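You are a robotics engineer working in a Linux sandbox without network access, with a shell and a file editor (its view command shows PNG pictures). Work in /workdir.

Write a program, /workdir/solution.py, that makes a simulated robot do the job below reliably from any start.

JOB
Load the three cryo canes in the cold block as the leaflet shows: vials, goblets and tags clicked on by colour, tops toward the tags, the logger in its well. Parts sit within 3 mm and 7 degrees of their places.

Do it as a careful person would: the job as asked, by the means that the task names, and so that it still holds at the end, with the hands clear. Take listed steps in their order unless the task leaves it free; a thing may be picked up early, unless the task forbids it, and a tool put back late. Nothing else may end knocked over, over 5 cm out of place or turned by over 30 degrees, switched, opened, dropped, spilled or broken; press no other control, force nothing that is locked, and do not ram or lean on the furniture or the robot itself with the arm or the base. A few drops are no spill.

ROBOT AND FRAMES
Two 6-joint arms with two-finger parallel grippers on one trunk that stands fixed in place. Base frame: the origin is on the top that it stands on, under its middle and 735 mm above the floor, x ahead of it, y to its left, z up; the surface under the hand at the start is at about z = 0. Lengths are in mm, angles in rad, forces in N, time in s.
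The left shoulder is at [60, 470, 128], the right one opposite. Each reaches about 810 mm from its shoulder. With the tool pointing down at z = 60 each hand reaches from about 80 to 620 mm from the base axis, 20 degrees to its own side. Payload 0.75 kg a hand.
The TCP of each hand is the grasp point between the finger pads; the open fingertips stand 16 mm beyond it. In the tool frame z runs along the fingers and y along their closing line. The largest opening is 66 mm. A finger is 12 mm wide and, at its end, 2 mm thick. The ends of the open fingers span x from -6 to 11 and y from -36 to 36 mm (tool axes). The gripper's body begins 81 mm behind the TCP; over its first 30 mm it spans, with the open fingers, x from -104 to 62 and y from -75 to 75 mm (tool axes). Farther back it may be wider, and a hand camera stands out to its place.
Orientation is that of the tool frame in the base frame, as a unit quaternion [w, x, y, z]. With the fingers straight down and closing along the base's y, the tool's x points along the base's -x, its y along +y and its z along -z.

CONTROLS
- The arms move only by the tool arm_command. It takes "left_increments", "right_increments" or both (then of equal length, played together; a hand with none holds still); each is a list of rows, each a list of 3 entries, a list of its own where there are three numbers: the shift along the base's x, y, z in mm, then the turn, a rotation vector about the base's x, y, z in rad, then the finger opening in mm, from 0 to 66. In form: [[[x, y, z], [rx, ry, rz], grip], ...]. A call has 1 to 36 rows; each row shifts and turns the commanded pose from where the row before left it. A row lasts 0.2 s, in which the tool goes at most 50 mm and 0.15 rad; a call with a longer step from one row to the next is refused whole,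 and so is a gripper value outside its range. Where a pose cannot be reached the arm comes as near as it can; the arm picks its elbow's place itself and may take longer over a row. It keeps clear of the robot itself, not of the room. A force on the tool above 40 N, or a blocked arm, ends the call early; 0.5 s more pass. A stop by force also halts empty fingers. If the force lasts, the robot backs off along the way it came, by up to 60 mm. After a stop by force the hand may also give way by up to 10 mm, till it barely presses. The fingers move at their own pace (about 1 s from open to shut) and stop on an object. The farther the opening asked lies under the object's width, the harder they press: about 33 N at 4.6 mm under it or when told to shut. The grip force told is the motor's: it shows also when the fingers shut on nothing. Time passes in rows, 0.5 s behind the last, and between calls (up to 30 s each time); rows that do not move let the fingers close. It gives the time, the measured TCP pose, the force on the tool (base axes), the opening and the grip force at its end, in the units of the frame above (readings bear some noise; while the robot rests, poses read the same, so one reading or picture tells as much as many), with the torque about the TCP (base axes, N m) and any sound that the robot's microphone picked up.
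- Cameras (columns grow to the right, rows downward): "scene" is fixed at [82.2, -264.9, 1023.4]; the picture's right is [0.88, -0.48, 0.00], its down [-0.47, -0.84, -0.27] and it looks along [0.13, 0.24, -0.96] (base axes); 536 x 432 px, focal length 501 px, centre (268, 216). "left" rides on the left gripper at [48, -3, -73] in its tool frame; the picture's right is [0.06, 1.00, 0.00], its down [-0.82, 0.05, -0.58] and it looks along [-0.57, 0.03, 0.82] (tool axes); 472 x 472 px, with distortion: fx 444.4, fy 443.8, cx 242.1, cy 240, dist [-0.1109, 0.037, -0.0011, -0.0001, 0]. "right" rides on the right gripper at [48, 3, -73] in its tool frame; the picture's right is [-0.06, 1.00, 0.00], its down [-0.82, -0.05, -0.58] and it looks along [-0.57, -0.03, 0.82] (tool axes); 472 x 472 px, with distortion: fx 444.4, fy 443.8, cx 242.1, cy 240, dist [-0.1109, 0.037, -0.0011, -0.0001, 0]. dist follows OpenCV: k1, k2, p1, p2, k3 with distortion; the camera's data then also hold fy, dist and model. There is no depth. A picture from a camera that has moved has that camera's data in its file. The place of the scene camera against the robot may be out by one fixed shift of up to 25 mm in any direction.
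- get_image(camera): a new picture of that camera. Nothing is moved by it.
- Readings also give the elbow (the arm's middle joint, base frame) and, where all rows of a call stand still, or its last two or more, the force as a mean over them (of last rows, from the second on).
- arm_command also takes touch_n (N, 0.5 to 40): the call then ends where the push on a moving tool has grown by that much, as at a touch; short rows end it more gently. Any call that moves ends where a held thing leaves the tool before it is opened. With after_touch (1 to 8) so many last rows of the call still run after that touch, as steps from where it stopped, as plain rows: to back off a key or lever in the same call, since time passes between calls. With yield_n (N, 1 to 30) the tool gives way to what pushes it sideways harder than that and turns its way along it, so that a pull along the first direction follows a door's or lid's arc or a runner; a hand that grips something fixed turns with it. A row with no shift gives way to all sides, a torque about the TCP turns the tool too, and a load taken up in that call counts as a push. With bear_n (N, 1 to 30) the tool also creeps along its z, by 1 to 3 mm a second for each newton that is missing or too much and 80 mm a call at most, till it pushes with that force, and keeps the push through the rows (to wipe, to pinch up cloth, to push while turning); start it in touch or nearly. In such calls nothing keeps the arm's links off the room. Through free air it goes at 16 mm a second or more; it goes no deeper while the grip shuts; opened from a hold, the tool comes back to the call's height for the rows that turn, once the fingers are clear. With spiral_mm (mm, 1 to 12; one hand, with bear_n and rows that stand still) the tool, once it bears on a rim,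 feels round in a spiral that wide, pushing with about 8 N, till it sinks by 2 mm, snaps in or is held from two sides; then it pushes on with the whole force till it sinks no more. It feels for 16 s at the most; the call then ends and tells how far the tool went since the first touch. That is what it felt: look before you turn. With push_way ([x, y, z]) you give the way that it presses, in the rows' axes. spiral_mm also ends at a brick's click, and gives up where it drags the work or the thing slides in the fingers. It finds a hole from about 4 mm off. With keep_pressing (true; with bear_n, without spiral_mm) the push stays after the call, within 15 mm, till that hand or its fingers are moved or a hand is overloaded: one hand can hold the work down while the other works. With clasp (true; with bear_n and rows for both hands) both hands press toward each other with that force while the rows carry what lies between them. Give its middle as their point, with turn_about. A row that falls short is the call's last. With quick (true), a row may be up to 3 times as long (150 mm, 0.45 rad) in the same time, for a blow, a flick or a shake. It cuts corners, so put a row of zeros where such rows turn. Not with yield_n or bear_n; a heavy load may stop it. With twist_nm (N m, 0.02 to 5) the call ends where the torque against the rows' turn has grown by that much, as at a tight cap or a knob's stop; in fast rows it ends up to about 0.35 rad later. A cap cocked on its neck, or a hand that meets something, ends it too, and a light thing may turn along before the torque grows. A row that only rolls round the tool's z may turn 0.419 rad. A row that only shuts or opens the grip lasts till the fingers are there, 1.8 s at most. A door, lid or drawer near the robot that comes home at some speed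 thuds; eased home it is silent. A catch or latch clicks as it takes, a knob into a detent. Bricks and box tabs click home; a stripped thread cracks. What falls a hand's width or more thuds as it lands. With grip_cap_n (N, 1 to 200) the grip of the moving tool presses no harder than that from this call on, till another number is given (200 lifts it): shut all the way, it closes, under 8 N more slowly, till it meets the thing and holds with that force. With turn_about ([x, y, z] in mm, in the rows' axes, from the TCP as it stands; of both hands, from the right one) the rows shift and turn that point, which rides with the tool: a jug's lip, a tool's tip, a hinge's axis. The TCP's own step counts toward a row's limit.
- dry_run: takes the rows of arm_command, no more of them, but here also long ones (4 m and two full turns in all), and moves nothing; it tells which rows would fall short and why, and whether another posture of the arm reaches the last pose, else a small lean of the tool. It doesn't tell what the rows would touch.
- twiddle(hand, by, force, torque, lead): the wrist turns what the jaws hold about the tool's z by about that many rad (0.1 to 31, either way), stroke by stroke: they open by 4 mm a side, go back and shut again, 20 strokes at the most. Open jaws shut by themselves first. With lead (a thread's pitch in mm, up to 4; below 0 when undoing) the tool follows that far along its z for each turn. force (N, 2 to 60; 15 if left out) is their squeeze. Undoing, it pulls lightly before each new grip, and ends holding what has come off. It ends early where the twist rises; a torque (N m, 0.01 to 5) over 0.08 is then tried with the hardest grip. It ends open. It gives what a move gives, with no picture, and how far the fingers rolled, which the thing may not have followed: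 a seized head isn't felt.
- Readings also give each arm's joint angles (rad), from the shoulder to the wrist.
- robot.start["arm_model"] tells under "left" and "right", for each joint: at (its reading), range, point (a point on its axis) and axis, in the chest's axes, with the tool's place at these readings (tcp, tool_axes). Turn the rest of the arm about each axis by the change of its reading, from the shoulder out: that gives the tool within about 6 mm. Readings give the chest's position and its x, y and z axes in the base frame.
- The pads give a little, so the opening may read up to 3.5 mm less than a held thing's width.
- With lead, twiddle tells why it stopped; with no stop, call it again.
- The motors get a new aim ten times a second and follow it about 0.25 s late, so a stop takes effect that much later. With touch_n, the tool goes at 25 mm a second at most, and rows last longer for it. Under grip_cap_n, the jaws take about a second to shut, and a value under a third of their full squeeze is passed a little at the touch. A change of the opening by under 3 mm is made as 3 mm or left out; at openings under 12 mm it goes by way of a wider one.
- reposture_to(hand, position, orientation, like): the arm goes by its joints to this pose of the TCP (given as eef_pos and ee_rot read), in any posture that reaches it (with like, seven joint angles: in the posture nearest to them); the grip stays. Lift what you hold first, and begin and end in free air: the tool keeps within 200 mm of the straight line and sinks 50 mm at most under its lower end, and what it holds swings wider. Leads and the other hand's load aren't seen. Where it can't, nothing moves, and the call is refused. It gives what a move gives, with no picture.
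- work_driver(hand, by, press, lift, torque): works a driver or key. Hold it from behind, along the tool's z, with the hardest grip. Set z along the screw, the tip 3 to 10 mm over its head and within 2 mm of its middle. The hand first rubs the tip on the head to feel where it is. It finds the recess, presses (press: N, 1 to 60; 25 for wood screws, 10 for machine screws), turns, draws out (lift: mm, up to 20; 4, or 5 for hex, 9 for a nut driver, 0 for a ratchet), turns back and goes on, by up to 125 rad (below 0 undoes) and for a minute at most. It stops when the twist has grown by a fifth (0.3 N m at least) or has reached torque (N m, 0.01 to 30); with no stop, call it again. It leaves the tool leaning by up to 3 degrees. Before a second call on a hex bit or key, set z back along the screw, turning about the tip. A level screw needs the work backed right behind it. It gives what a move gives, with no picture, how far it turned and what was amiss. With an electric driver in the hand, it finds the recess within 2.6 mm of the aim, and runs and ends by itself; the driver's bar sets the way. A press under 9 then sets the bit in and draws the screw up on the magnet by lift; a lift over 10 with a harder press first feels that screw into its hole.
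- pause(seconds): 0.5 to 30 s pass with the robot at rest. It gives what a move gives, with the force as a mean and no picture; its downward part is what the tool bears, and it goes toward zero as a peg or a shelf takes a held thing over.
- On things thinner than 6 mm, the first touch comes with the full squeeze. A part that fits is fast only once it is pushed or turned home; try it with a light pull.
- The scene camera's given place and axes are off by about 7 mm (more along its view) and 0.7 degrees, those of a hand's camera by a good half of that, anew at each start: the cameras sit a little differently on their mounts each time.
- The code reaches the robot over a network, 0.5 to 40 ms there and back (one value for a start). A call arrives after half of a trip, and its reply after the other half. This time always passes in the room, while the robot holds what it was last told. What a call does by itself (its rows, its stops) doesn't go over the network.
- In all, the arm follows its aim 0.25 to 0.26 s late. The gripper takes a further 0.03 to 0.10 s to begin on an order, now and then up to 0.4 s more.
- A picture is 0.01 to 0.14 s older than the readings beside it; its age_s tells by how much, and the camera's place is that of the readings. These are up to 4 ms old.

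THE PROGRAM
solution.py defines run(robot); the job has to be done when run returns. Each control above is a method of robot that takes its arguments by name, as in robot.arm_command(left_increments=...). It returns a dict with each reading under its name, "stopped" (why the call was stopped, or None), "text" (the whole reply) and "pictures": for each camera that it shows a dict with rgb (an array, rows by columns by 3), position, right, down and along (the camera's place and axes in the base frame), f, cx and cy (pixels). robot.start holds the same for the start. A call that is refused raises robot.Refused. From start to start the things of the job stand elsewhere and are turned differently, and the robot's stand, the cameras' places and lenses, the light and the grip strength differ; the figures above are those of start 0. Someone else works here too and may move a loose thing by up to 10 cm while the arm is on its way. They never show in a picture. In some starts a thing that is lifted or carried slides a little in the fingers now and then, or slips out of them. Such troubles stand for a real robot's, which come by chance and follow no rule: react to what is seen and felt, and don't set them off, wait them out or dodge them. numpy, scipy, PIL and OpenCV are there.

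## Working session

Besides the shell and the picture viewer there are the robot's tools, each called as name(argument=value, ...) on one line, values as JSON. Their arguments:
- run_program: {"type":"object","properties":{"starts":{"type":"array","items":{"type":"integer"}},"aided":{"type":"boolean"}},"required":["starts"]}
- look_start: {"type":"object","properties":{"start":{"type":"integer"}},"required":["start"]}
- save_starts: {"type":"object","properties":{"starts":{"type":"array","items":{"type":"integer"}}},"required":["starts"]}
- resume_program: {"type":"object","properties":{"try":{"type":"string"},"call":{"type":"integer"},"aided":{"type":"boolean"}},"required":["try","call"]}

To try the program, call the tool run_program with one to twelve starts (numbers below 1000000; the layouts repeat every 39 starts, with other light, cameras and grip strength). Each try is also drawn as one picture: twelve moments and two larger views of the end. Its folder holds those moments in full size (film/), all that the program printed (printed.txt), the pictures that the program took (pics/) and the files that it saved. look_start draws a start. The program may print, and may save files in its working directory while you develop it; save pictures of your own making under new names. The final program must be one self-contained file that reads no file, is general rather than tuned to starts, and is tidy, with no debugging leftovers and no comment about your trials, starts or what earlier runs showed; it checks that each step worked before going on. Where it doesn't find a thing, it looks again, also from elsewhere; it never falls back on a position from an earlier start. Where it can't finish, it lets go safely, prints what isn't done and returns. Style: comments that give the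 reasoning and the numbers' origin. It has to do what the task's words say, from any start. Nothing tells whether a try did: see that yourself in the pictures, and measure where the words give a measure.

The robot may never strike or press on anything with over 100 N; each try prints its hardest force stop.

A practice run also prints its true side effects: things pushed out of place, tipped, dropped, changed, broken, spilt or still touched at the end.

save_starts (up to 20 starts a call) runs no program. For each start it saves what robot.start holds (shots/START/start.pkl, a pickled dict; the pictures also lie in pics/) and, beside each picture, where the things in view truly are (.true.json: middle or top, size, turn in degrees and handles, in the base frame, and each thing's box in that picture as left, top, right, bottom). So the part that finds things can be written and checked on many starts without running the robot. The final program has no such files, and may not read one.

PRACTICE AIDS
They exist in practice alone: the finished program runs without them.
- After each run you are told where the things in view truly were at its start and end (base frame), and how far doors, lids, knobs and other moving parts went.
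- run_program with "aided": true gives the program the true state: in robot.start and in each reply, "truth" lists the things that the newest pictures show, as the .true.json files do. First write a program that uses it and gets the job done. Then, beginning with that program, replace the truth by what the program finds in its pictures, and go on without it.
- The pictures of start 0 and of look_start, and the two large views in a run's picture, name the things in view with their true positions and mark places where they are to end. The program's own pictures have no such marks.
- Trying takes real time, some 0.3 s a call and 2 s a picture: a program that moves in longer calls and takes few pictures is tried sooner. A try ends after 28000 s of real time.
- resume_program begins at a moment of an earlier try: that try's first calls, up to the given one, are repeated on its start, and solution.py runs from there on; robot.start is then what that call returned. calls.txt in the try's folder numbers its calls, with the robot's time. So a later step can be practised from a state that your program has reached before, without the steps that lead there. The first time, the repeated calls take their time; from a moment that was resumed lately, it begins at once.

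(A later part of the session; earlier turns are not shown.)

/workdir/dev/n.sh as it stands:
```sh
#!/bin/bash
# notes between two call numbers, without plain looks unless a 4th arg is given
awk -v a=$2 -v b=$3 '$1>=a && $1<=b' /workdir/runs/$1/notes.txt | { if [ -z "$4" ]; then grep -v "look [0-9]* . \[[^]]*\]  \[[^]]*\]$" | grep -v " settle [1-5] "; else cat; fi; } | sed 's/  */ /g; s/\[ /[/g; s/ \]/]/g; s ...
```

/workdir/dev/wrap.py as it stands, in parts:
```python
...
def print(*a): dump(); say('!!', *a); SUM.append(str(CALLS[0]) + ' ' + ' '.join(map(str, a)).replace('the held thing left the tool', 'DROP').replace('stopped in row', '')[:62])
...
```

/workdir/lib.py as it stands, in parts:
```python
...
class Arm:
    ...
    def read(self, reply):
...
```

```bash
cd /workdir; W=190 dev/n.sh 027_start202 1735 1800 all | grep -v vial; tail -60 runs/026_start202/calls.txt | cut -c1-100 | grep -v dry_run | tail -45; ls runs/026_start202/pics/*.png | sort -t/ -k4 -n | tail -16;  ls runs/027_start202/pics/*.png | sort -t/ -k4 -n | tail -3
```

```text
1736 press 8.0 calls 1 F [1.8 -3.4 9.1] moved [0.2 -0.3 -0.2] at [277.1 156.1 38.7]
1739 press 34.0 calls 3 F [2.6 -6.5 36.6] moved [0.1 0.3 -0.3] at [277.1 156.4 38.4]
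1745 look 124 l [278. 159. 67.] [-0.1 -0.1 -0.]
1745 sighting green tag [0.3 -0.4 0.3 0.5 -0.2 0.]
1745 sighting green cane [0.1 1. -0.2 -0. -0.7 0.1]
1747 look 125 l [277. 158. 64.] [0. 0.2 -0.3]
1751 press 8.0 calls 1 F [-3.2 5.6 7.2] moved [0.2 0.2 -0.3] at None
1753 heard snap
1753 press 34.0 calls 2 F [1. -4. 25.4] clicked moved [0.1 0. -1.3] at None
1755 !! green tag tamped True
1755 == logger [308. -105.] right from [412. -65. 31.] cost 0.3 direct [0. 0. 6.2] 31 lean [0, 0] t 910 0.0
1760 look 126 r [411. -66. 63.] [-0.3 0.2 -0.1]
1764 look 127 r [411. -65. 54.] UNLOCATED [0. 0. 0.]
1771 look 128 r [309. -104. 94.] [1. 0.6 0.9] hold [-0.3 -0.1 5.7] [1. 0.5 -88.9] [-0.5 0. 0.1]
1773 look 129 r [307. -105. 75.] [-0.3 -0.1 0.2] hold [-0.3 -0.1 5.7] [0.9 0.4 -89.] [0.1 -0.2 -0.2]
1775 settle 2 [0.2 -0.2 0.2]
1776 look 130 r [308. -105. 74.] [-0.3 -0.2 -0.] hold [-0.3 -0.1 5.7] [0.9 0.4 -89.] [0. 0.4 -0.6]
1778 press 8.0 calls 1 F [-1.6 -1.6 7.3] moved [0. 0. 0.] at [307.9 -105. 53.9]
1782 look 131 r [307. -106. 73.] [0.2 -0.2 -0.]
1782 sighting logger [-0.4 -0.3 0.8 0.4 -0.6 0.]
1787 look 132 l [212. 132. 169.] [-0.4 0. 0.1]
1787 sighting red cane [-0.6 1. 0.1 0. -0.1 -0.1]
1787 sighting blue cane [0.1 1.1 0.1 0. -2.2 0.1]
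1787 sighting green cane [0.5 1. 0.2 0. -2.1 -0.1]
1787 sighting green goblet [1.8 -0.9 0.4 -0.1 -0. 0.2]
1787 sighting red tag [-0.1 -0.1 -0. -0.4 -0. -0.]
1787 sighting blue tag [0.1 0. -0. 0.3 -0.2 -0.]
1787 sighting green tag [0.9 0.1 0. 0.2 -0.6 -0.]
1792 look 133 r [226. -105. 153.] [-0.7 -0. -0.1]
1792 sighting red cane [-0.7 1. 0.2 -0. 1.4 -0.]
1792 sighting blue cane [-0. 1. 0.2 -0. -1.2 -0.1]
1792 sighting green cane [0.3 1. -0. -0. -0.9 -0.1]
1792 sighting green goblet [-2.4 0.1 -0.2 0.3 0. -1.5]
1792 sighting green goblet [0.1 -0.2 -0.3 -0. -0. -0.3]
1792 sighting logger [-2.7 -0.5 -0.3 -0.8 7.8 0.]
1706 910.1 s arm_command
1707 910.1 s get_image
1708 911.8 s arm_command
1709 911.8 s get_image
1710 912.9 s arm_command
1711 912.9 s get_image
1712 915.5 s arm_command
1713 917.0 s arm_command
1714 917.9 s arm_command
1715 919.3 s arm_command
1716 920.8 s arm_command
1717 920.8 s get_image
1719 924.6 s arm_command
1721 928.9 s arm_command
1722 928.9 s get_image
1724 935.7 s arm_command
1726 939.3 s arm_command
1727 939.3 s get_image
1729 945.6 s arm_command
1731 950.8 s arm_command
1732 950.8 s get_image
1733 955.1 s arm_command
1734 955.2 s get_image
1736 962.0 s arm_command
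1738 965.3 s arm_command
1739 965.3 s get_image
1741 971.7 s arm_command
1743 976.9 s arm_command
1744 976.9 s get_image
1745 981.4 s arm_command
1746 981.4 s get_image
1748 987.8 s arm_command
1750 991.3 s arm_command
1751 991.3 s get_image
1753 997.4 s arm_command
1755 1002.5 s arm_command
1756 1002.5 s get_image
1757 1006.9 s arm_command
1758 1006.9 s get_image
1760 1013.5 s arm_command
1762 1017.0 s arm_command
1763 1017.0 s get_image
1765 1023.0 s arm_command
runs/026_start202/pics/1752_right.png
runs/026_start202/pics/1760_right.png
runs/026_start202/pics/1762_right.png
runs/026_start202/pics/1764_right.png
runs/026_start202/pics/1770_right.png
runs/026_start202/pics/1775_left.png
runs/026_start202/pics/1780_right.png
runs/026_start202/pics/1785_left.png
runs/026_start202/pics/1788_left.png
runs/026_start202/pics/1793_right.png
runs/026_start202/pics/1798_left.png
runs/026_start202/pics/1800_left.png
runs/026_start202/pics/1805_right.png
runs/026_start202/pics/1810_left.png
runs/026_start202/pics/1813_left.png
runs/026_start202/pics/1818_right.png
runs/027_start202/pics/1836_right.png
runs/027_start202/pics/1841_left.png
runs/027_start202/pics/1846_right.png
```

```bash
cd /workdir; cat src/40_see.py; sed -n 1,140p src/50_find.py
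```

```text
# ---------------------------------------------------------------- matching shapes to pictures

class Picture:
    def __init__(self, data):
        self.height, self.width = data['rgb'].shape[:2]
        self.focal = np.array([data['f'], data.get('fy', data['f'])], float)
        self.centre = np.array([data['cx'], data['cy']]) - 0.5
        self.distortion = np.array(data.get('dist', np.zeros(5)), float)
        u, _, vt = np.linalg.svd(np.stack([data['right'], data['down'], data['along']], 1))
        self.pose = pose(data['position'], u @ vt)
        self.image = cv2.GaussianBlur(data['rgb'].astype(np.float32), (0, 0), 0.7)
        self.hidden = np.zeros((self.height, self.width), bool)
        self.hues = None
        self.located = False  # whether the camera was placed by the kit in view

    def hide_robot(self):
        """Leave out the robot: it is nearly black, and reaches in from the picture's border."""
        level = self.image.max(2)
        dark = (level < 0.26 * np.percentile(level, 92)).astype(np.uint8)
        _, labels, stats, _ = cv2.connectedComponentsWithStats(
            cv2.morphologyEx(dark, cv2.MORPH_OPEN, np.ones((5, 5), np.uint8)))
        robot = np.isin(np.arange(len(stats)), np.r_[labels[[0, -1]].ravel(), labels[:, [0, -1]].ravel()])
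        robot &= stats[:, cv2.CC_STAT_AREA] > 1500
        robot[0] = False
        self.hidden = cv2.dilate(robot[labels].astype(np.uint8), np.ones((9, 9), np.uint8)) > 0

    def cover(self, points, margin):
        """The pixels within so many of the convex outline of these points."""
        mask = np.zeros((self.height, self.width), np.uint8)
        cv2.fillConvexPoly(mask, cv2.convexHull(np.rint(self.project(points)).astype(np.int32)), 1)
        return cv2.dilate(mask, np.ones((2 * margin + 1,) * 2, np.uint8)) > 0

    def grid(self, step):
        return np.stack(np.meshgrid(np.arange(0, self.width, step), np.arange(0, self.height, step)), -1)

    def sort_hues(self, bodies):
        """Give each pixel one of HUES, after taking out the light's colour as the bare bench shows it."""
        logs = np.log(self.image + 8)
        pixels = self.grid(12).reshape(-1, 2)
        depth, material, _, _ = cast(self.pose[:3, 3], self.rays(pixels), bodies)
        bare = self.shows(pixels) & (depth < 1200) & np.isin(material, [MATERIAL[m] for m in ('table', 'mat', 'steel')])
        if bare.sum() > 20:
            logs -= np.median(self.at(logs, pixels[bare]) - np.log(SHADES[material[bare], 0] + 8), axis=0)
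        # Chroma is counted from midway between the mat's and the table's, which lie 0.11 apart.
        redness, blueness = logs[..., 0] - logs[..., 1] + 0.05, logs[..., 2] - logs[..., 1] - 0.01
        strength, angle = np.hypot(redness, blueness), np.degrees(np.arctan2(blueness, redness))
        level = np.exp(logs.max(2))
        coloured = strength > 0.12 + 8 / level
        reddish = coloured & (np.abs(angle) < 35)
        self.hues = np.select([reddish & (strength > 0.53), reddish, coloured & (angle > 90) & (angle < 165),
                               coloured & (np.abs(angle + 80) < 30), coloured & (angle < -110), level < 68,
                               self.image[..., 0] > 246], [RED, PINK, BLUE, YELLOW, GREEN, BLACK, GLARE], GREY)

    def grain(self, point):
        """Millimetres per pixel at that point."""
        return np.linalg.norm(point - self.pose[:3, 3]) / self.focal[0]

    def project(self, points):
        local = (np.asarray(points, float) - self.pose[:3, 3]) @ self.pose[:3, :3]
        xy = np.clip(local[..., :2] / np.maximum(local[..., 2:], 1e-3), -1.3, 1.3)
        x, y = xy[..., 0], xy[..., 1]
        k1, k2, p1, p2, k3 = self.distortion
        r2 = x * x + y * y
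        scale = 1 + r2 * (k1 + r2 * (k2 + r2 * k3))
        return np.stack([x * scale + 2 * p1 * x * y + p2 * (r2 + 2 * x * x),
                         y * scale + p1 * (r2 + 2 * y * y) + 2 * p2 * x * y], -1) * self.focal + self.centre

    def rays(self, pixels):
        matrix = np.r_[np.c_[np.diag(self.focal), self.centre], [[0, 0, 1]]]
        xy = cv2.undistortPoints(np.asarray(pixels, float).reshape(-1, 1, 2), matrix, self.distortion)[:, 0]
        return unit(np.c_[xy, np.ones(len(xy))] @ self.pose[:3, :3].T)

    def on_level(self, pixels, z):
        rays = self.rays(pixels)
        return self.pose[:3, 3] + rays * (z - self.pose[2, 3]) / np.minimum(rays[:, 2:], -1e-3)

    def at(self, layer, pixels):
        """The layer's values at the nearest pixels."""
        return layer[np.clip(np.rint(pixels[..., 1]), 0, self.height - 1).astype(int),
                     np.clip(np.rint(pixels[..., 0]), 0, self.width - 1).astype(int)]

    def shows(self, pixels, margin=3):
        inside = ((pixels > margin) & (pixels < np.array([self.width, self.height]) - 1 - margin)).all(-1)
        return inside & ~self.at(self.hidden, pixels)

    def sample(self, pixels):
        pixels = pixels.astype(np.float32)
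        return cv2.remap(self.image, pixels[..., 0], pixels[..., 1], cv2.INTER_LINEAR,
                         borderMode=cv2.BORDER_REPLICATE)


def cast(eye, rays, bodies):
    """Distance, material, normal and body (-1: the table) of what each ray meets first."""
    depth = eye[2] / np.maximum(-rays[:, 2], 1e-6)
    material, normal = np.full(len(rays), MATERIAL['table']), np.tile([0, 0, 1.0], (len(rays), 1))
    owner = np.full(len(rays), -1)
    for index, body in enumerate(bodies):
        middle = apply(body.pose, body.shape.bounds.mean(0)) - eye
        reach = np.linalg.norm(np.diff(body.shape.bounds, axis=0)) / 2
        near = np.flatnonzero(middle @ middle - (rays @ middle) ** 2 < reach ** 2)
        if len(near):
            far, made_of, facing = body.shape.cast(apply(inverse(body.pose), eye), rays[near] @ body.pose[:3, :3])
            first = far < depth[near]
            near = near[first]
            depth[near], material[near], owner[near] = far[first], made_of[first], index
            normal[near] = facing[first] @ body.pose[:3, :3].T
    return depth, material, normal, owner


class Outline:
    """Points on the model's visible edges, with the step in colour expected across each."""

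    def __init__(self, points, tangents, owners, steps, signed):
        self.points, self.tangents, self.owners, self.steps, self.signed = points, tangents, owners, steps, signed

    @classmethod
    def of(cls, picture, bodies, used, shortest):
        eye, rows = picture.pose[:3, 3], []
        for body in used:
            edges = body.shape.edges(apply(inverse(body.pose), eye))
            edges = edges[edges[:, 6] >= shortest]
            rows.append(np.c_[apply(body.pose, edges[:, :3]), edges[:, 3:6] @ body.pose[:3, :3].T,
                              np.full(len(edges), bodies.index(body))])
        rows = np.concatenate(rows)
        rows = rows[picture.shows(picture.project(rows[:, :3])) & ((rows[:, :3] - eye) @ picture.pose[:3, 2] > 20)]
        if not len(rows):
            return None
        points, tangents, owners = rows[:, :3], rows[:, 3:6], rows[:, 6].astype(int)
        pixels, distance = picture.project(points), np.linalg.norm(points - eye, axis=1)
        along = picture.project(points + 0.1 * tangents) - pixels
        across = unit(along)[:, ::-1] * [-1, 1]
        rays = picture.rays(np.r_[pixels - 0.6 * across, pixels, pixels + 0.6 * across])
        depth, material, normal, owner = (a.reshape(3, len(points), *a.shape[1:]) for a in cast(eye, rays, bodies))
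        shade = SHADES[material, (normal[..., 2] < 0.9).astype(int)]
        step = shade[2] - shade[0]
        light = step.mean(1, keepdims=True)
        # Between two materials the hue is trusted more than the brightness, which shadows upset.
        coloured = np.linalg.norm(step - light, axis=1) > 25
        same = material[0] == material[2]
        steps = unit(np.where((coloured & ~same)[:, None], step - 0.9 * light, step))
        # Shade can make either of two things of one colour the darker.
        alike = (HUE_OF[material[0]] == HUE_OF[material[2]]) & (HUE_OF[material[0]] != GREY)
        signed = same | ~alike & (coloured | (np.abs(light[:, 0]) > 60))
        keep = ((depth[1] > distance - 0.5) & (np.linalg.norm(step, axis=1) > 20)
                & ((owner[0] == owners) | (owner[2] == owners))
                & (np.linalg.norm(along, axis=1) > 0.04 * picture.focal[0] / distance))
        return cls(points[keep], tangents[keep], owners[keep], steps[keep], signed[keep]) if keep.any() else None

    def probe(self, picture, reach):
        """Edges in the picture within reach pixels across each point.

        Returns the pixels that a point moves across its edge per mm along each axis, and the
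        offsets and strengths (0 to 1) of the picture's edges, in steps of half a pixel.
        """
        pixels = picture.project(self.points)
        along = unit(picture.project(self.points + 0.1 * self.tangents) - pixels)
        across = along[:, ::-1] * [-1, 1]
        slopes = np.stack([((picture.project(self.points + 0.1 * axis) - pixels) * across).sum(1) * 10
                           for axis in np.eye(3)], 1)
        line = pixels[:, None] + np.arange(-reach - 1, reach + 1.01, 0.5)[None, :, None] * across[:, None]
        colours = sum(picture.sample(line + aside * along[:, None]) for aside in (-1.5, 0, 1.5)) / 3
        values = np.einsum('nsc,nc->ns', colours, self.steps)
        rise = (values[:, 4:] - values[:, :-4]) / 2
        rise = np.where(self.signed[:, None], rise, 0.8 * np.abs(rise)) * picture.shows(line[:, 2:-2], 1)
        before, here, after = rise[:, :-2], rise[:, 1:-1], rise[:, 2:]
        fine = np.clip(0.5 * (before - after) / np.minimum(before - 2 * here + after, -1e-6), -0.5, 0.5)
        offsets = (np.arange(1, rise.shape[1] - 1) + fine) / 2 - reach
        peak = (here >= before) & (here > after) & (here > 2)
        return slopes, offsets, peak * np.abs(here) / (np.abs(here) + 6)


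RANDOM = np.random.default_rng(0)


def best_shift(J, strengths, reach, so_far, boldness):
    """Annealed sampling for the step, in standard deviations, that lays most edges on edges."""
    some = RANDOM.permutation(len(J))[:500]
    J, strengths = J[some], strengths[some]
    row_starts = np.arange(len(J)) * strengths.shape[1]
    gains, axes = np.linalg.eigh(J.T @ J / len(J))
    best = np.zeros((1, len(so_far)))
    for stage, pixels in enumerate(np.geomspace(reach / 2, 0.8, 9)):
        blur = max(1.0, pixels / 3)
        merit = gaussian_filter1d(maximum_filter1d(strengths, int(2 * blur) * 2 + 1, axis=1), 2 * blur, axis=1)
        merit -= 0.5 * merit.mean(1, keepdims=True)
        merit[:, [0, -1]] = 0
        scatter = np.minimum(boldness * (0.5 if stage else 1.2), pixels / np.sqrt(np.maximum(gains, 1e-9)))
        count = 2500 if stage < 2 and reach > 20 else 600
        trials = np.r_[best, best[RANDOM.integers(len(best), size=count)]
                       + RANDOM.standard_normal((count, len(so_far))) * scatter @ axes.T]
        columns = np.clip(np.rint((trials @ J.T + reach) * 2 - 1), 0, merit.shape[1] - 1).astype(np.int32)
        scores = merit.ravel()[columns + row_starts].mean(1) - 0.002 * ((trials + so_far) ** 2).sum(1)
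        best = trials[np.argsort(-scores)[:40 if stage < 5 else 10]]
    return best[0]


class Match:
    """Moves the camera and bodies in doubts (thing: covariance) till the model's edges fit the picture's.

    score and count are the share and number of edge points that found an edge; cov holds the new covariances.
    """

    def __init__(self, picture, bodies, used, doubts, outline=None):
        self.score, self.count, self.cov = 0.0, 0, dict(doubts)
        movers = list(doubts)
        starts = [thing.pose.copy() for thing in movers]
        root = np.linalg.cholesky(block_diag(*doubts.values()) + 1e-12 * np.eye(6 * len(movers)))
        outline = outline or (lambda shortest: Outline.of(picture, bodies, used, shortest))

        def sensitivity(edges, slopes):
            return np.hstack([np.c_[slopes, np.cross(edges.points - thing.pose[:3, 3], slopes)]
                              * (-1 if thing is picture else (edges.owners == bodies.index(thing))[:, None])
                              for thing in movers]) @ root

        edges = outline(0)
        if edges is None:
            return
        # Search as widely as the doubts call for; wide searches go by the long edges only.
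        unsure = np.median(np.linalg.norm(sensitivity(edges, edges.probe(picture, 1)[0]), axis=1))
        reaches = [r for r, least in ((70, 11), (30, 5), (14, 0)) if unsure >= least] + [5, 3]
        total = np.zeros(len(root))
        for stage, reach in enumerate(reaches):
            if stage or reach > 30:
                edges = (reach > 30 and outline(18)) or outline(0)
                if edges is None:
                    return
            slopes, offsets, strengths = edges.probe(picture, reach)
            J, each = sensitivity(edges, slopes), np.arange(len(slopes))
            step = best_shift(J, strengths, reach, total, 0.4 if stage else 1.0) if reach > 10 else 0 * total
            for width in (2.0, 1.5, 1.0, 1.0, 0.7, 0.7)[2 if reach < 4 else 0:]:
                misses = offsets - (J @ step)[:, None]
                pick = each, (strengths * np.exp(-0.5 * (misses / (1.5 * width)) ** 2)).argmax(1)
                weights = 0.5 * strengths[pick] / (1 + (misses[pick] / width) ** 2) ** 2
                information = J.T @ (J * weights[:, None]) + np.eye(len(total))
                step = np.linalg.solve(information, J.T @ (weights * offsets[pick]) - total)
            total += step
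            for thing, start, shift in zip(movers, starts, (root @ total).reshape(-1, 6)):
                thing.pose = nudge(start, shift)
        found = (strengths[pick] > 0) & (np.abs(offsets[pick] - J @ step) < 1.3)
        self.score, self.count = found.mean(), found.sum()
        cov = root @ np.linalg.inv(information) @ root.T
        self.cov = {thing: cov[6 * k:6 * k + 6, 6 * k:6 * k + 6] for k, thing in enumerate(movers)}


def find_mount(picture, tcp, opening):
    """The camera's pose on the hand, from the outline of the open fingers in its picture.

    The given place is some mm off. The fingers' edges were measured in the hand cameras' pictures.
    """
    lines = []
    for s in (-1, 1):
        near, far = np.array([4.9, s * opening / 2, 0]), np.array([-4.93, s * opening / 2, 0])
        outer = near + [0, s * 2.12, 0]
        for a, b in ((outer + 30 * np.array([0.201, s * 0.429, -1]), outer), (near, far),
                     (far, far + 45 * np.array([-0.365, s * 0.101, -1]))):
            line = Shape.line(a + 0.08 * (b - a), b - 0.08 * (b - a), np.linalg.norm(b - a) / 22)
            lines.append(np.c_[line[:, :3], s * line[:, 3:6]])
    lines = np.concatenate(lines)

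    def outline(_):
        seen = lines[picture.shows(picture.project(lines[:, :3]))]
        return Outline(seen[:, :3], seen[:, 3:], np.full(len(seen), -1), unit(np.ones((len(seen), 3))),
                       np.ones(len(seen), bool))

    given, tries = inverse(tcp @ TIP) @ picture.pose, []
    for _ in range(4):
        picture.pose = given.copy()
        tries.append((Match(picture, [], [], {picture: spread(4, 0.4)}, outline).score, picture.pose))
    return max(tries, key=lambda t: t[0])


def racked_canes():
    return [Part('cane', colour, pose((RACK_X, y, RAIL_TOP))) for colour, y in RACK.items()]


def find_kit(picture, degrees):
    """Score and pose of the kit in the frame of the picture's given pose, whose turn is that much in doubt.

    The three canes on their rails are long stripes of red, blue and green. A view from above is
    searched for these at every turn, and the best places are tried with the edges of the whole kit.
    """
    cell, origin = 4.0, np.array([-200.0, -900.0])
    xs, ys = np.meshgrid(origin[0] + cell * np.arange(275), origin[1] + cell * np.arange(450), indexing='ij')
    pixels = picture.project(np.stack([xs, ys, np.full(xs.shape, RAIL_TOP + 3)], -1))
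    logs = np.log(picture.sample(pixels) + 15) * picture.shows(pixels)[..., None]
    layers = {colour: np.clip(logs[..., c] - np.delete(logs, c, -1).max(-1), 0, 0.3).astype(np.float32)
              for colour, c in (('red', 0), ('green', 1), ('blue', 2))}
    middle = np.array([RACK_X, RACK['red'], 0])
    offsets = cell * np.stack(np.meshgrid(*[np.arange(-48, 49)] * 2, indexing='ij'), -1)
    places = []
    for yaw in np.radians(np.arange(-180, 180, 3)):
        local = offsets @ rot_z(yaw)[:2, :2]
        score = 0
        for colour, layer in layers.items():
            aside = np.abs(local[..., 1] + middle[1] - RACK[colour])
            stripe = (np.abs(local[..., 0]) < 145) & (aside < 10)
            around = (np.abs(local[..., 0]) < 175) & (aside < 28) & ~stripe
            kernel = (stripe / stripe.sum() - around / around.sum()).astype(np.float32)
            score = score + np.sqrt(np.maximum(cv2.filter2D(layer, -1, kernel), 0))
        place = origin + cell * np.array(np.unravel_index(score.argmax(), score.shape))
        places.append((score.max(), pose(np.r_[place, 0], rot_z(yaw)) @ pose(-middle)))
    given, bodies, tries = picture.pose, [KIT, LEAFLET] + racked_canes(), []
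    for _, kit in sorted(places, key=lambda p: -p[0])[:4]:
        picture.pose = inverse(kit) @ given
        # The kit lies flat on the table; what is in doubt is its place and turn, seen from the camera.
        swing = np.r_[np.cross([0, 0, 1], picture.pose[:3, 3] - middle), 0, 0, 1] * np.radians(2)
        doubt = spread(12, degrees) + np.outer(swing, swing)
        score = Match(picture, bodies, [KIT] + bodies[2:], {picture: doubt}).score
        found = given @ inverse(picture.pose)
        level = pose(np.r_[apply(found, middle)[:2], 0], rot_z(np.arctan2(found[1, 0], found[0, 0])))
        tries.append((score, level @ pose(-middle), picture.pose))
    score, kit, picture.pose = max(tries, key=lambda t: t[0])
    return score, kit


def find_leaflet(picture):
    """The leaflet, placed by the two sides of its darkest panel, 72 and 196 mm right of its middle."""
    middles, steps = np.arange(-35.0, 36), []
    for side, inward in ((-72, -1), (-196, 1)):
        ys = middles[:, None, None] + side + inward * np.array([[-7, -5, -3], [3, 5, 7]])
        points = np.stack(np.broadcast_arrays(2, ys[..., None], np.arange(28, 82, 3)), -1)
        pixels = picture.project(apply(LEAFLET.pose, points))
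        levels = np.log(picture.sample(pixels.reshape(-1, 18, 2)).mean(-1) + 8).reshape(points.shape[:-1]).mean(2)
        steps.append(np.percentile((levels[:, 0] - levels[:, 1]) * picture.shows(pixels).all((1, 2)), 25, axis=1))
    scores = gaussian_filter1d(np.min(steps, axis=0), 2)
    return leaflet(middles[scores.argmax()], 6) if scores.max() > 0.15 else LEAFLET


# ---------------------------------------------------------------- finding the parts

WORK_AREA = np.array([[20, -620], [640, 620]])  # the mat and as far round it as a part may get
COARSEST = 1.0  # mm per pixel at which a part can still be told


def ground(points, bodies):
    """Height of what lies under each point."""
    eye = np.r_[points[:, :2].mean(0), 1e5]
    rays = unit(np.c_[points[:, :2], np.zeros(len(points))] - eye)
    return eye[2] + cast(eye, rays, bodies)[0] * rays[:, 2]


def resting(part, bodies):
    """The part's pose when it is let down on the bodies where it is; loose round parts would roll from under it."""
    bodies = [body for body in bodies if not isinstance(body, Part) or body.seat or body.kind == 'cane']
    middle, (low, high) = part.pose[:3, 3], part.shape.bounds[:, part.long_axis]
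    if part.stands:
        disc = middle + 0.6 * part.radius * np.array([[1, 0, 0], [-1, 0, 0], [0, 1, 0], [0, -1, 0], [0, 0, 0]])
        return pose(np.r_[middle[:2], np.median(ground(disc, bodies)) + high],
                    rot_x(0 if part.pose[2, 2] > 0 else np.pi))
    along, aside = np.linspace(low + 2, high - 2, 2 * int(high / 2.5)), np.array([-0.3, 0, 0.3]) * part.radius
    points = np.stack(np.broadcast_arrays(along[:, None], aside, 0), -1) @ rot_z(part.heading()).T + middle
    belly = 0 if part.kind == 'cane' else np.sqrt(part.radius ** 2 - aside ** 2)
    heights = (ground(points.reshape(-1, 3), bodies).reshape(-1, 3) + belly).max(1)
    # It lies on the two points, one each side of its middle, that hold the middle highest.
    back, front = along < 0, along >= 0
    slopes = (heights[front] - heights[back, None]) / (along[front] - along[back, None])
    middles = heights[front] - slopes * along[front]
    best = np.unravel_index((middles - 1e-3 * np.abs(slopes)).argmax(), middles.shape)
    return part.laid(np.r_[middle[:2], middles[best]], part.heading(), np.clip(slopes[best], -0.35, 0.35))


class Patch:
    """The hues seen round a place, against those that the other bodies would show there."""

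    def __init__(self, picture, others, middle, radius):
        self.picture, self.eye = picture, picture.pose[:3, 3]
        self.step = max(1.0, radius / 45)
        offsets = np.arange(-radius, radius, self.step)
        flat = np.stack(np.meshgrid(offsets, offsets), -1).reshape(-1, 2)
        across = unit(np.cross(middle - self.eye, picture.pose[:3, 0]))
        points = middle + flat @ [across, unit(np.cross(across, middle - self.eye))]
        self.pixels, self.rays = picture.project(points), unit(points - self.eye)
        self.shown = picture.shows(self.pixels) & (self.rays @ picture.pose[:3, 2] > 0.6)
        self.seen = picture.at(picture.hues, self.pixels)
        self.depth, material, _, _ = cast(self.eye, self.rays, others)
        self.without = AGREE[material, self.seen]

    def draw(self, part):
        """Where the part lies in the patch, where it would be seen, and its material there."""
        depth, material, _ = part.shape.cast(apply(inverse(part.pose), self.eye), self.rays @ part.pose[:3, :3])
        return np.isfinite(depth), (depth < self.depth) & self.shown, material

    def centre_on(self, part, hue, pixel):
        """Shift the part, level, till what it shows of that hue has its middle at the pixel."""
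        _, seen, material = self.draw(part)
        seen &= HUE_OF[material] == hue
        if seen.any():
            aim, now = self.picture.on_level([pixel, self.pixels[seen].mean(0)], part.pose[2, 3])
            part.pose[:3, 3] += aim - now

    def weigh(self, part):
        """The mm2 that the part explains, how well its worst hue agrees, and how much of it is in view."""
        covered, seen, material = self.draw(part)
        agree, hues = AGREE[material, self.seen], HUE_OF[material]
        shares = [agree[seen & (hues == hue)].mean() for hue in HUES[:GREY] if np.sum(seen & (hues == hue)) > 15]
        if not shares:
            return 0.0, 0.0, 0.0
        coloured = covered & (hues != GREY)
        return (agree - self.without)[seen].sum() * self.step ** 2, min(shares), seen[coloured].mean()


def weigh(picture, bodies, part):
    reach = np.abs(part.shape.bounds).max() + 6
    return Patch(picture, [b for b in bodies if b is not part], part.pose[:3, 3], reach).weigh(part)


def slide_goblet(picture, others, goblet):
    """Shift a goblet along itself to where it covers most of its colour; its long edges fit anywhere."""
    # A stretch of it that was left uncovered may have been taken for a tag.
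    others = [body for body in others if body.shape is not PART_SHAPES['tag', goblet.colour] or body.seat]
    patch, start = Patch(picture, others, goblet.pose[:3, 3], 130), goblet.pose

    def gain(shift):
        goblet.pose = start @ pose((0, 0, shift))
        # A shift has to gain a quarter of the area that one end sweeps over.
        return patch.weigh(goblet)[0] - abs(shift) * TUBE_RADIUS / 2

    shift = max(range(-69, 70, 3), key=gain)
    goblet.pose = start @ pose((0, 0, shift))
    if abs(shift) > 6:
        goblet.evidence = 0.0


def fit(picture, bodies, part, mm=2.5, degrees=5.0):
    """Fit a part that is at rest to the picture's edges; returns the share of its edges found."""
    others = [b for b in bodies if b is not part]
    if part.kind == 'goblet':
        slide_goblet(picture, others, part)
    for share in (1.0, 0.5):
        part.pose = resting(part, others)
        yaw = degrees * share * 25 / max(25, np.abs(part.shape.bounds).max())
        doubt = spread((mm * share, mm * share, 0.8), (yaw / 3, yaw / 3, yaw))
        match = Match(picture, others + [part], [part], {part: doubt})
    if not part.stands:
        part.pose = part.laid(part.pose[:3, 3], part.heading(), np.arcsin(part.pose[2, part.long_axis]))
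    turn_to_top(picture, others, part)
    part.grain = picture.grain(part.pose[:3, 3])
    return match.score


def fit_toppled(picture, bodies, tag):
    """Fit a tag that has toppled, in every stance: it is about as long as wide, so only its edges tell them apart."""
    start, evidence, tries = tag.pose, tag.evidence, []
    standing = [pose(start[:3, 3], rot_x(turn)) for turn in (0, np.pi)]
    lying = [tag.laid(start[:3, 3], heading) for heading in np.radians(range(0, 360, 20))]
    for at in [start, *standing, *lying]:
        tag.pose, tag.evidence = at, np.inf  # each try is to stay the way round that it is
        edges = fit(picture, bodies, tag, 1.5, 8.0)
        # Its colour covers some 220 mm2. It keeps a stance that fits as well, the more so if an end has been seen.
        kept = abs(tag.pose[:3, 2] @ start[:3, 2]) > 0.85
        merit = edges + weigh(picture, bodies, tag)[0] / 220 + kept * (0.2 if evidence > 2 else 0.05)
        tries.append((merit, edges, kept, tag.pose))
    _, edges, kept, at = max(tries, key=lambda t: t[0])
    tag.pose, tag.evidence = at @ pose(turn=rot_x(np.pi * (at[:3, 2] @ start[:3, 2] < 0))), evidence * kept
    turn_to_top(picture, [body for body in bodies if body is not tag], tag)
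    return edges


def cane_colour(picture, bodies, cane):
    """For each mm along a cane and beyond: how far it shows the cane's colour (1) or another one (-1)."""
    along, eye = np.arange(-435.0, 436), picture.pose[:3, 3]
    points = apply(cane.pose, [[x, y, STRIP] for y in (-7.4, -3, 3, 7.4) for x in along])
    pixels, rays = picture.project(points), unit(points - eye)
    depth, material, _, _ = cast(eye, rays, [body for body in bodies if body is not cane])
    shown = (picture.shows(pixels) & (rays @ picture.pose[:3, 2] > 0.6)
             & (depth > np.linalg.norm(points - eye, axis=1) - 3))
```

```bash
cd /workdir; grep -v dry_run runs/026_start211/calls.txt | grep -n -B14 -A10 reposture | sed -n 20,90p | cut -c1-200; grep -v dry_run runs/026_start206/calls.txt | grep -n -i -E "reposture|stop" | cut -c1-200; grep -h -A3 -B3 STOPPED runs/027_start212/notes.txt | cut -c1-250
```

```text
345-624 534.8 s arm_command
346-625 534.8 s get_image
347-626 535.9 s arm_command
348-627 537.1 s arm_command
349-628 537.8 s arm_command
350-629 538.6 s arm_command
351-630 539.3 s arm_command
352-631 540.1 s arm_command
353:632 540.9 s reposture_to
354-633 541.9 s arm_command
355-634 542.8 s arm_command
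356-635 544.1 s arm_command
357-636 545.7 s arm_command
358-637 582.9 s arm_command
359-638 584.3 s arm_command
360-639 584.3 s get_image
361-640 589.3 s arm_command
362-641 590.7 s arm_command
363-642 592.2 s arm_command
--
536-820 855.9 s arm_command
537-821 857.4 s arm_command
538-822 860.2 s arm_command
539-823 860.2 s get_image
540-824 861.9 s arm_command
541-825 862.0 s get_image
542-826 862.3 s get_image
543-827 864.5 s arm_command
544-828 866.1 s arm_command
545-829 867.6 s arm_command
546-830 869.2 s arm_command
547-831 870.7 s arm_command
548-832 872.3 s arm_command
549-833 873.5 s arm_command
550:834 874.3 s reposture_to
551-835 875.3 s arm_command
552-836 876.6 s arm_command
553-837 877.8 s arm_command
554-838 878.9 s arm_command
555-839 878.9 s get_image
556-840 883.5 s arm_command
557-841 883.5 s get_image
558-842 885.2 s arm_command
559-843 886.4 s arm_command
560-844 888.1 s arm_command
1:1 1.7 s reposture_to
2:2 4.2 s reposture_to
80:83 113.1 s reposture_to
304:316 387.9 s reposture_to
529:914 717.4 s reposture_to
462       look 93 r [277.  68.  50.]  [ 0.1 -0.1 -0. ] hold [11.6 -0.1  0.9] [79.6  0.3 10.4] [0.6 3.3 1.1]
470       settle 8 [-0.   0.5 -2.2]
472    press 8.0 calls 1 F [-2.3 -7.5  7.9]  moved [-0.8 -1.7 -3.2] at [276.4  79.5  37.2]
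475    STOPPED stopped in row 4 (right hand): the force on the tool passed its limit at 40 N (the readings are from after the stop); the commanded pose is now the measured one | ['stopped in row 4 (right hand): the force on the tool passed its limit 
481       look 94 r [277.  64.  63.]  [ 0.2  0.3 -0.2]
481    sighting green goblet [ 0.1  0.8 -0.2  0.7 -0.   0.2]
481    sighting green cane [-0.5 -0.8 -0.4 -0.  -0.1 -0. ]
```

```bash
cd /workdir; python - <<'E'
import glob,os,cv2,numpy as np
calls=[l.split() for l in open('runs/026_start211/calls.txt') if 'get_image' in l]
files=sorted((f for f in glob.glob('runs/026_start211/pics/*.png') if not os.path.basename(f).startswith('000')),key=lambda f:int(os.path.basename(f).split('_')[0]))
print(len(calls),len(files))
sel=[(c[0],f) for c,f in zip(calls,files) if 612<=int(c[0])<=640]
print(sel)
ims=[cv2.imread(f) for _,f in sel[-4:]]
cv2.imwrite('v/a.png',np.vstack([np.hstack(ims[:2]),np.hstack(ims[2:])]))
E
```

```text
133 133
[('618', 'runs/026_start211/pics/660_left.png'), ('621', 'runs/026_start211/pics/664_left.png'), ('625', 'runs/026_start211/pics/668_left.png'), ('639', 'runs/026_start211/pics/683_left.png')]
```

View /workdir/v/a.png

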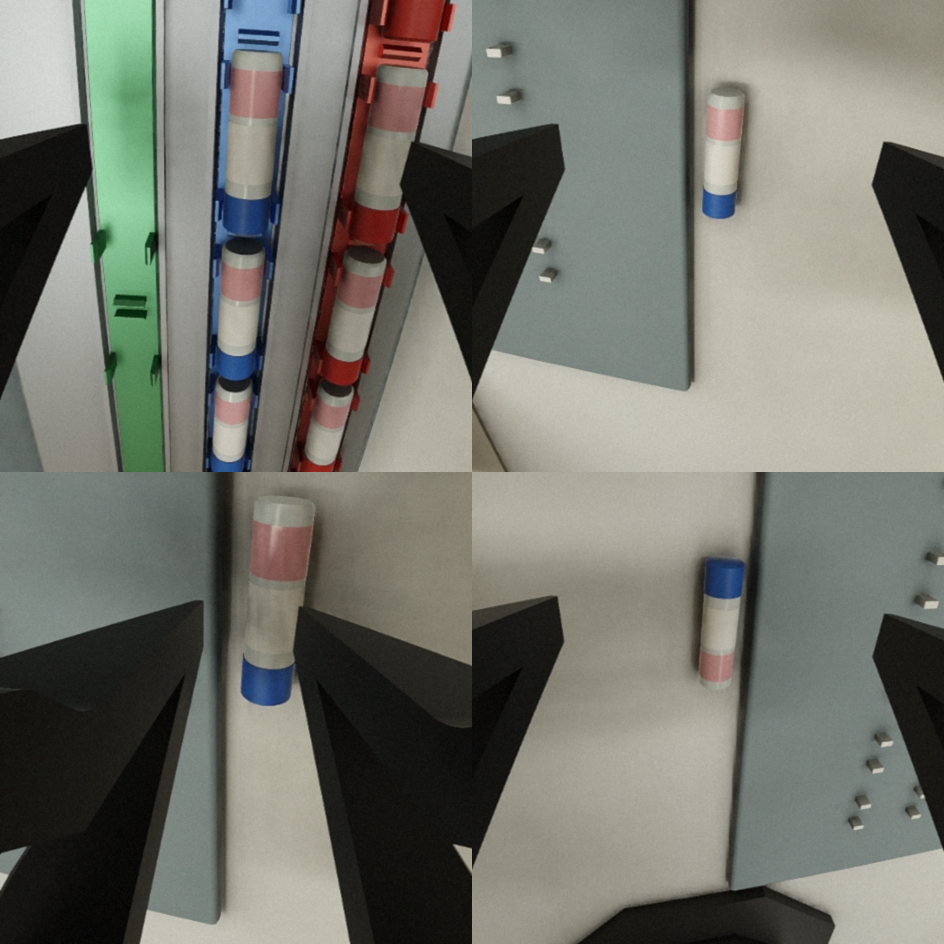

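```bash
cd /workdir/dev; export OMP_NUM_THREADS=1 OPENBLAS_NUM_THREADS=1; cat > t61.py <<'E'
import glob,pickle,re,numpy as np,collections
rows=[]; setf=[]
for d in sorted(glob.glob('/workdir/runs/0[12]*')):
    if int(d.split('/')[-1][:3])<17: continue
    try: L=pickle.load(open(d+'/log.pkl','rb')); N=open(d+'/notes.txt').read().split('\n')
    except Exception: continue
    q={e['n']:e['q'] for e in L if e['kind']=='sent'}; nm={e['n']:e['name'] for e in L if e['kind']=='sent'}
    C={e['n']:e for e in L if e['kind']=='call'}
    cur=None
    for l in N:
        w=l.split()
        if len(w)<2 or not w[0].isdigit(): continue
        n=int(w[0])
        if w[1]=='==':
            cur=dict(run=d[-12:],n=n,what=' '.join(w[2:5]),direct='direct' in l,q2=None,press=0,tr=0,stop=0,set=0); rows.append(cur)
        elif cur is None: continue
        elif w[1]=='press' and w[2]=='8.0':
            cur['press']+=1
            if cur['q2'] is None and n in q: cur['q2']=q[n][2]
        elif w[1]=='!!' and 'left the tool' not in l: cur['tr']+=1
        elif w[1]=='STOPPED' and 'force' in l: cur['stop']+=1
        elif w[1]=='settle':
            cur['set']+=int(w[2])
            for k in range(n-int(w[2]),n+1):
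                if k in nm and k in C: setf.append((C[k]['r'][nm[k]+'_contact_force'][2],d[-12:],k))
R=[r for r in rows if r['direct'] and r['q2'] and ('vial' in r['what'] or 'goblet' in r['what'])]
for a,b in ((0,.6),(.6,.7),(.7,.85),(.85,1.1),(1.1,1.5),(1.5,3)):
    S=[r for r in R if a<=r['q2']<b]
    if S: print(a,b,len(S),*[f"{k} {np.mean([r[k] for r in S]):.2f}" for k in('press','tr','stop','set')])
f=np.array([s[0] for s in setf]); print(len(f),np.percentile(f,[1,50,90,99,99.7,100])); print([s for s in setf if s[0]>13])
E
python t61.py
```

```text
0 0.6 3 press 1.33 tr 0.67 stop 0.33 set 16.67
0.6 0.7 3 press 1.00 tr 0.00 stop 0.00 set 11.33
0.7 0.85 49 press 1.18 tr 0.20 stop 0.10 set 4.94
0.85 1.1 115 press 1.05 tr 0.17 stop 0.03 set 4.28
1.1 1.5 151 press 1.12 tr 0.09 stop 0.02 set 3.54
1.5 3 264 press 1.10 tr 0.20 stop 0.01 set 3.14
4510 [-5.7     0.1     3.9     8.191  12.2892 26.3   ]
[(13.5, '023_start101', 396), (14.2, '023_start101', 397), (14.9, '023_start101', 399), (14.5, '023_start101', 400), (15.1, '023_start101', 401), (15.0, '024_start109', 630), (22.7, '024_start109', 631), (24.6, '024_start109', 632), (26.3, '024_start109', 633), (24.6, '024_start109', 634), (14.8, '024_start109', 635)]
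```

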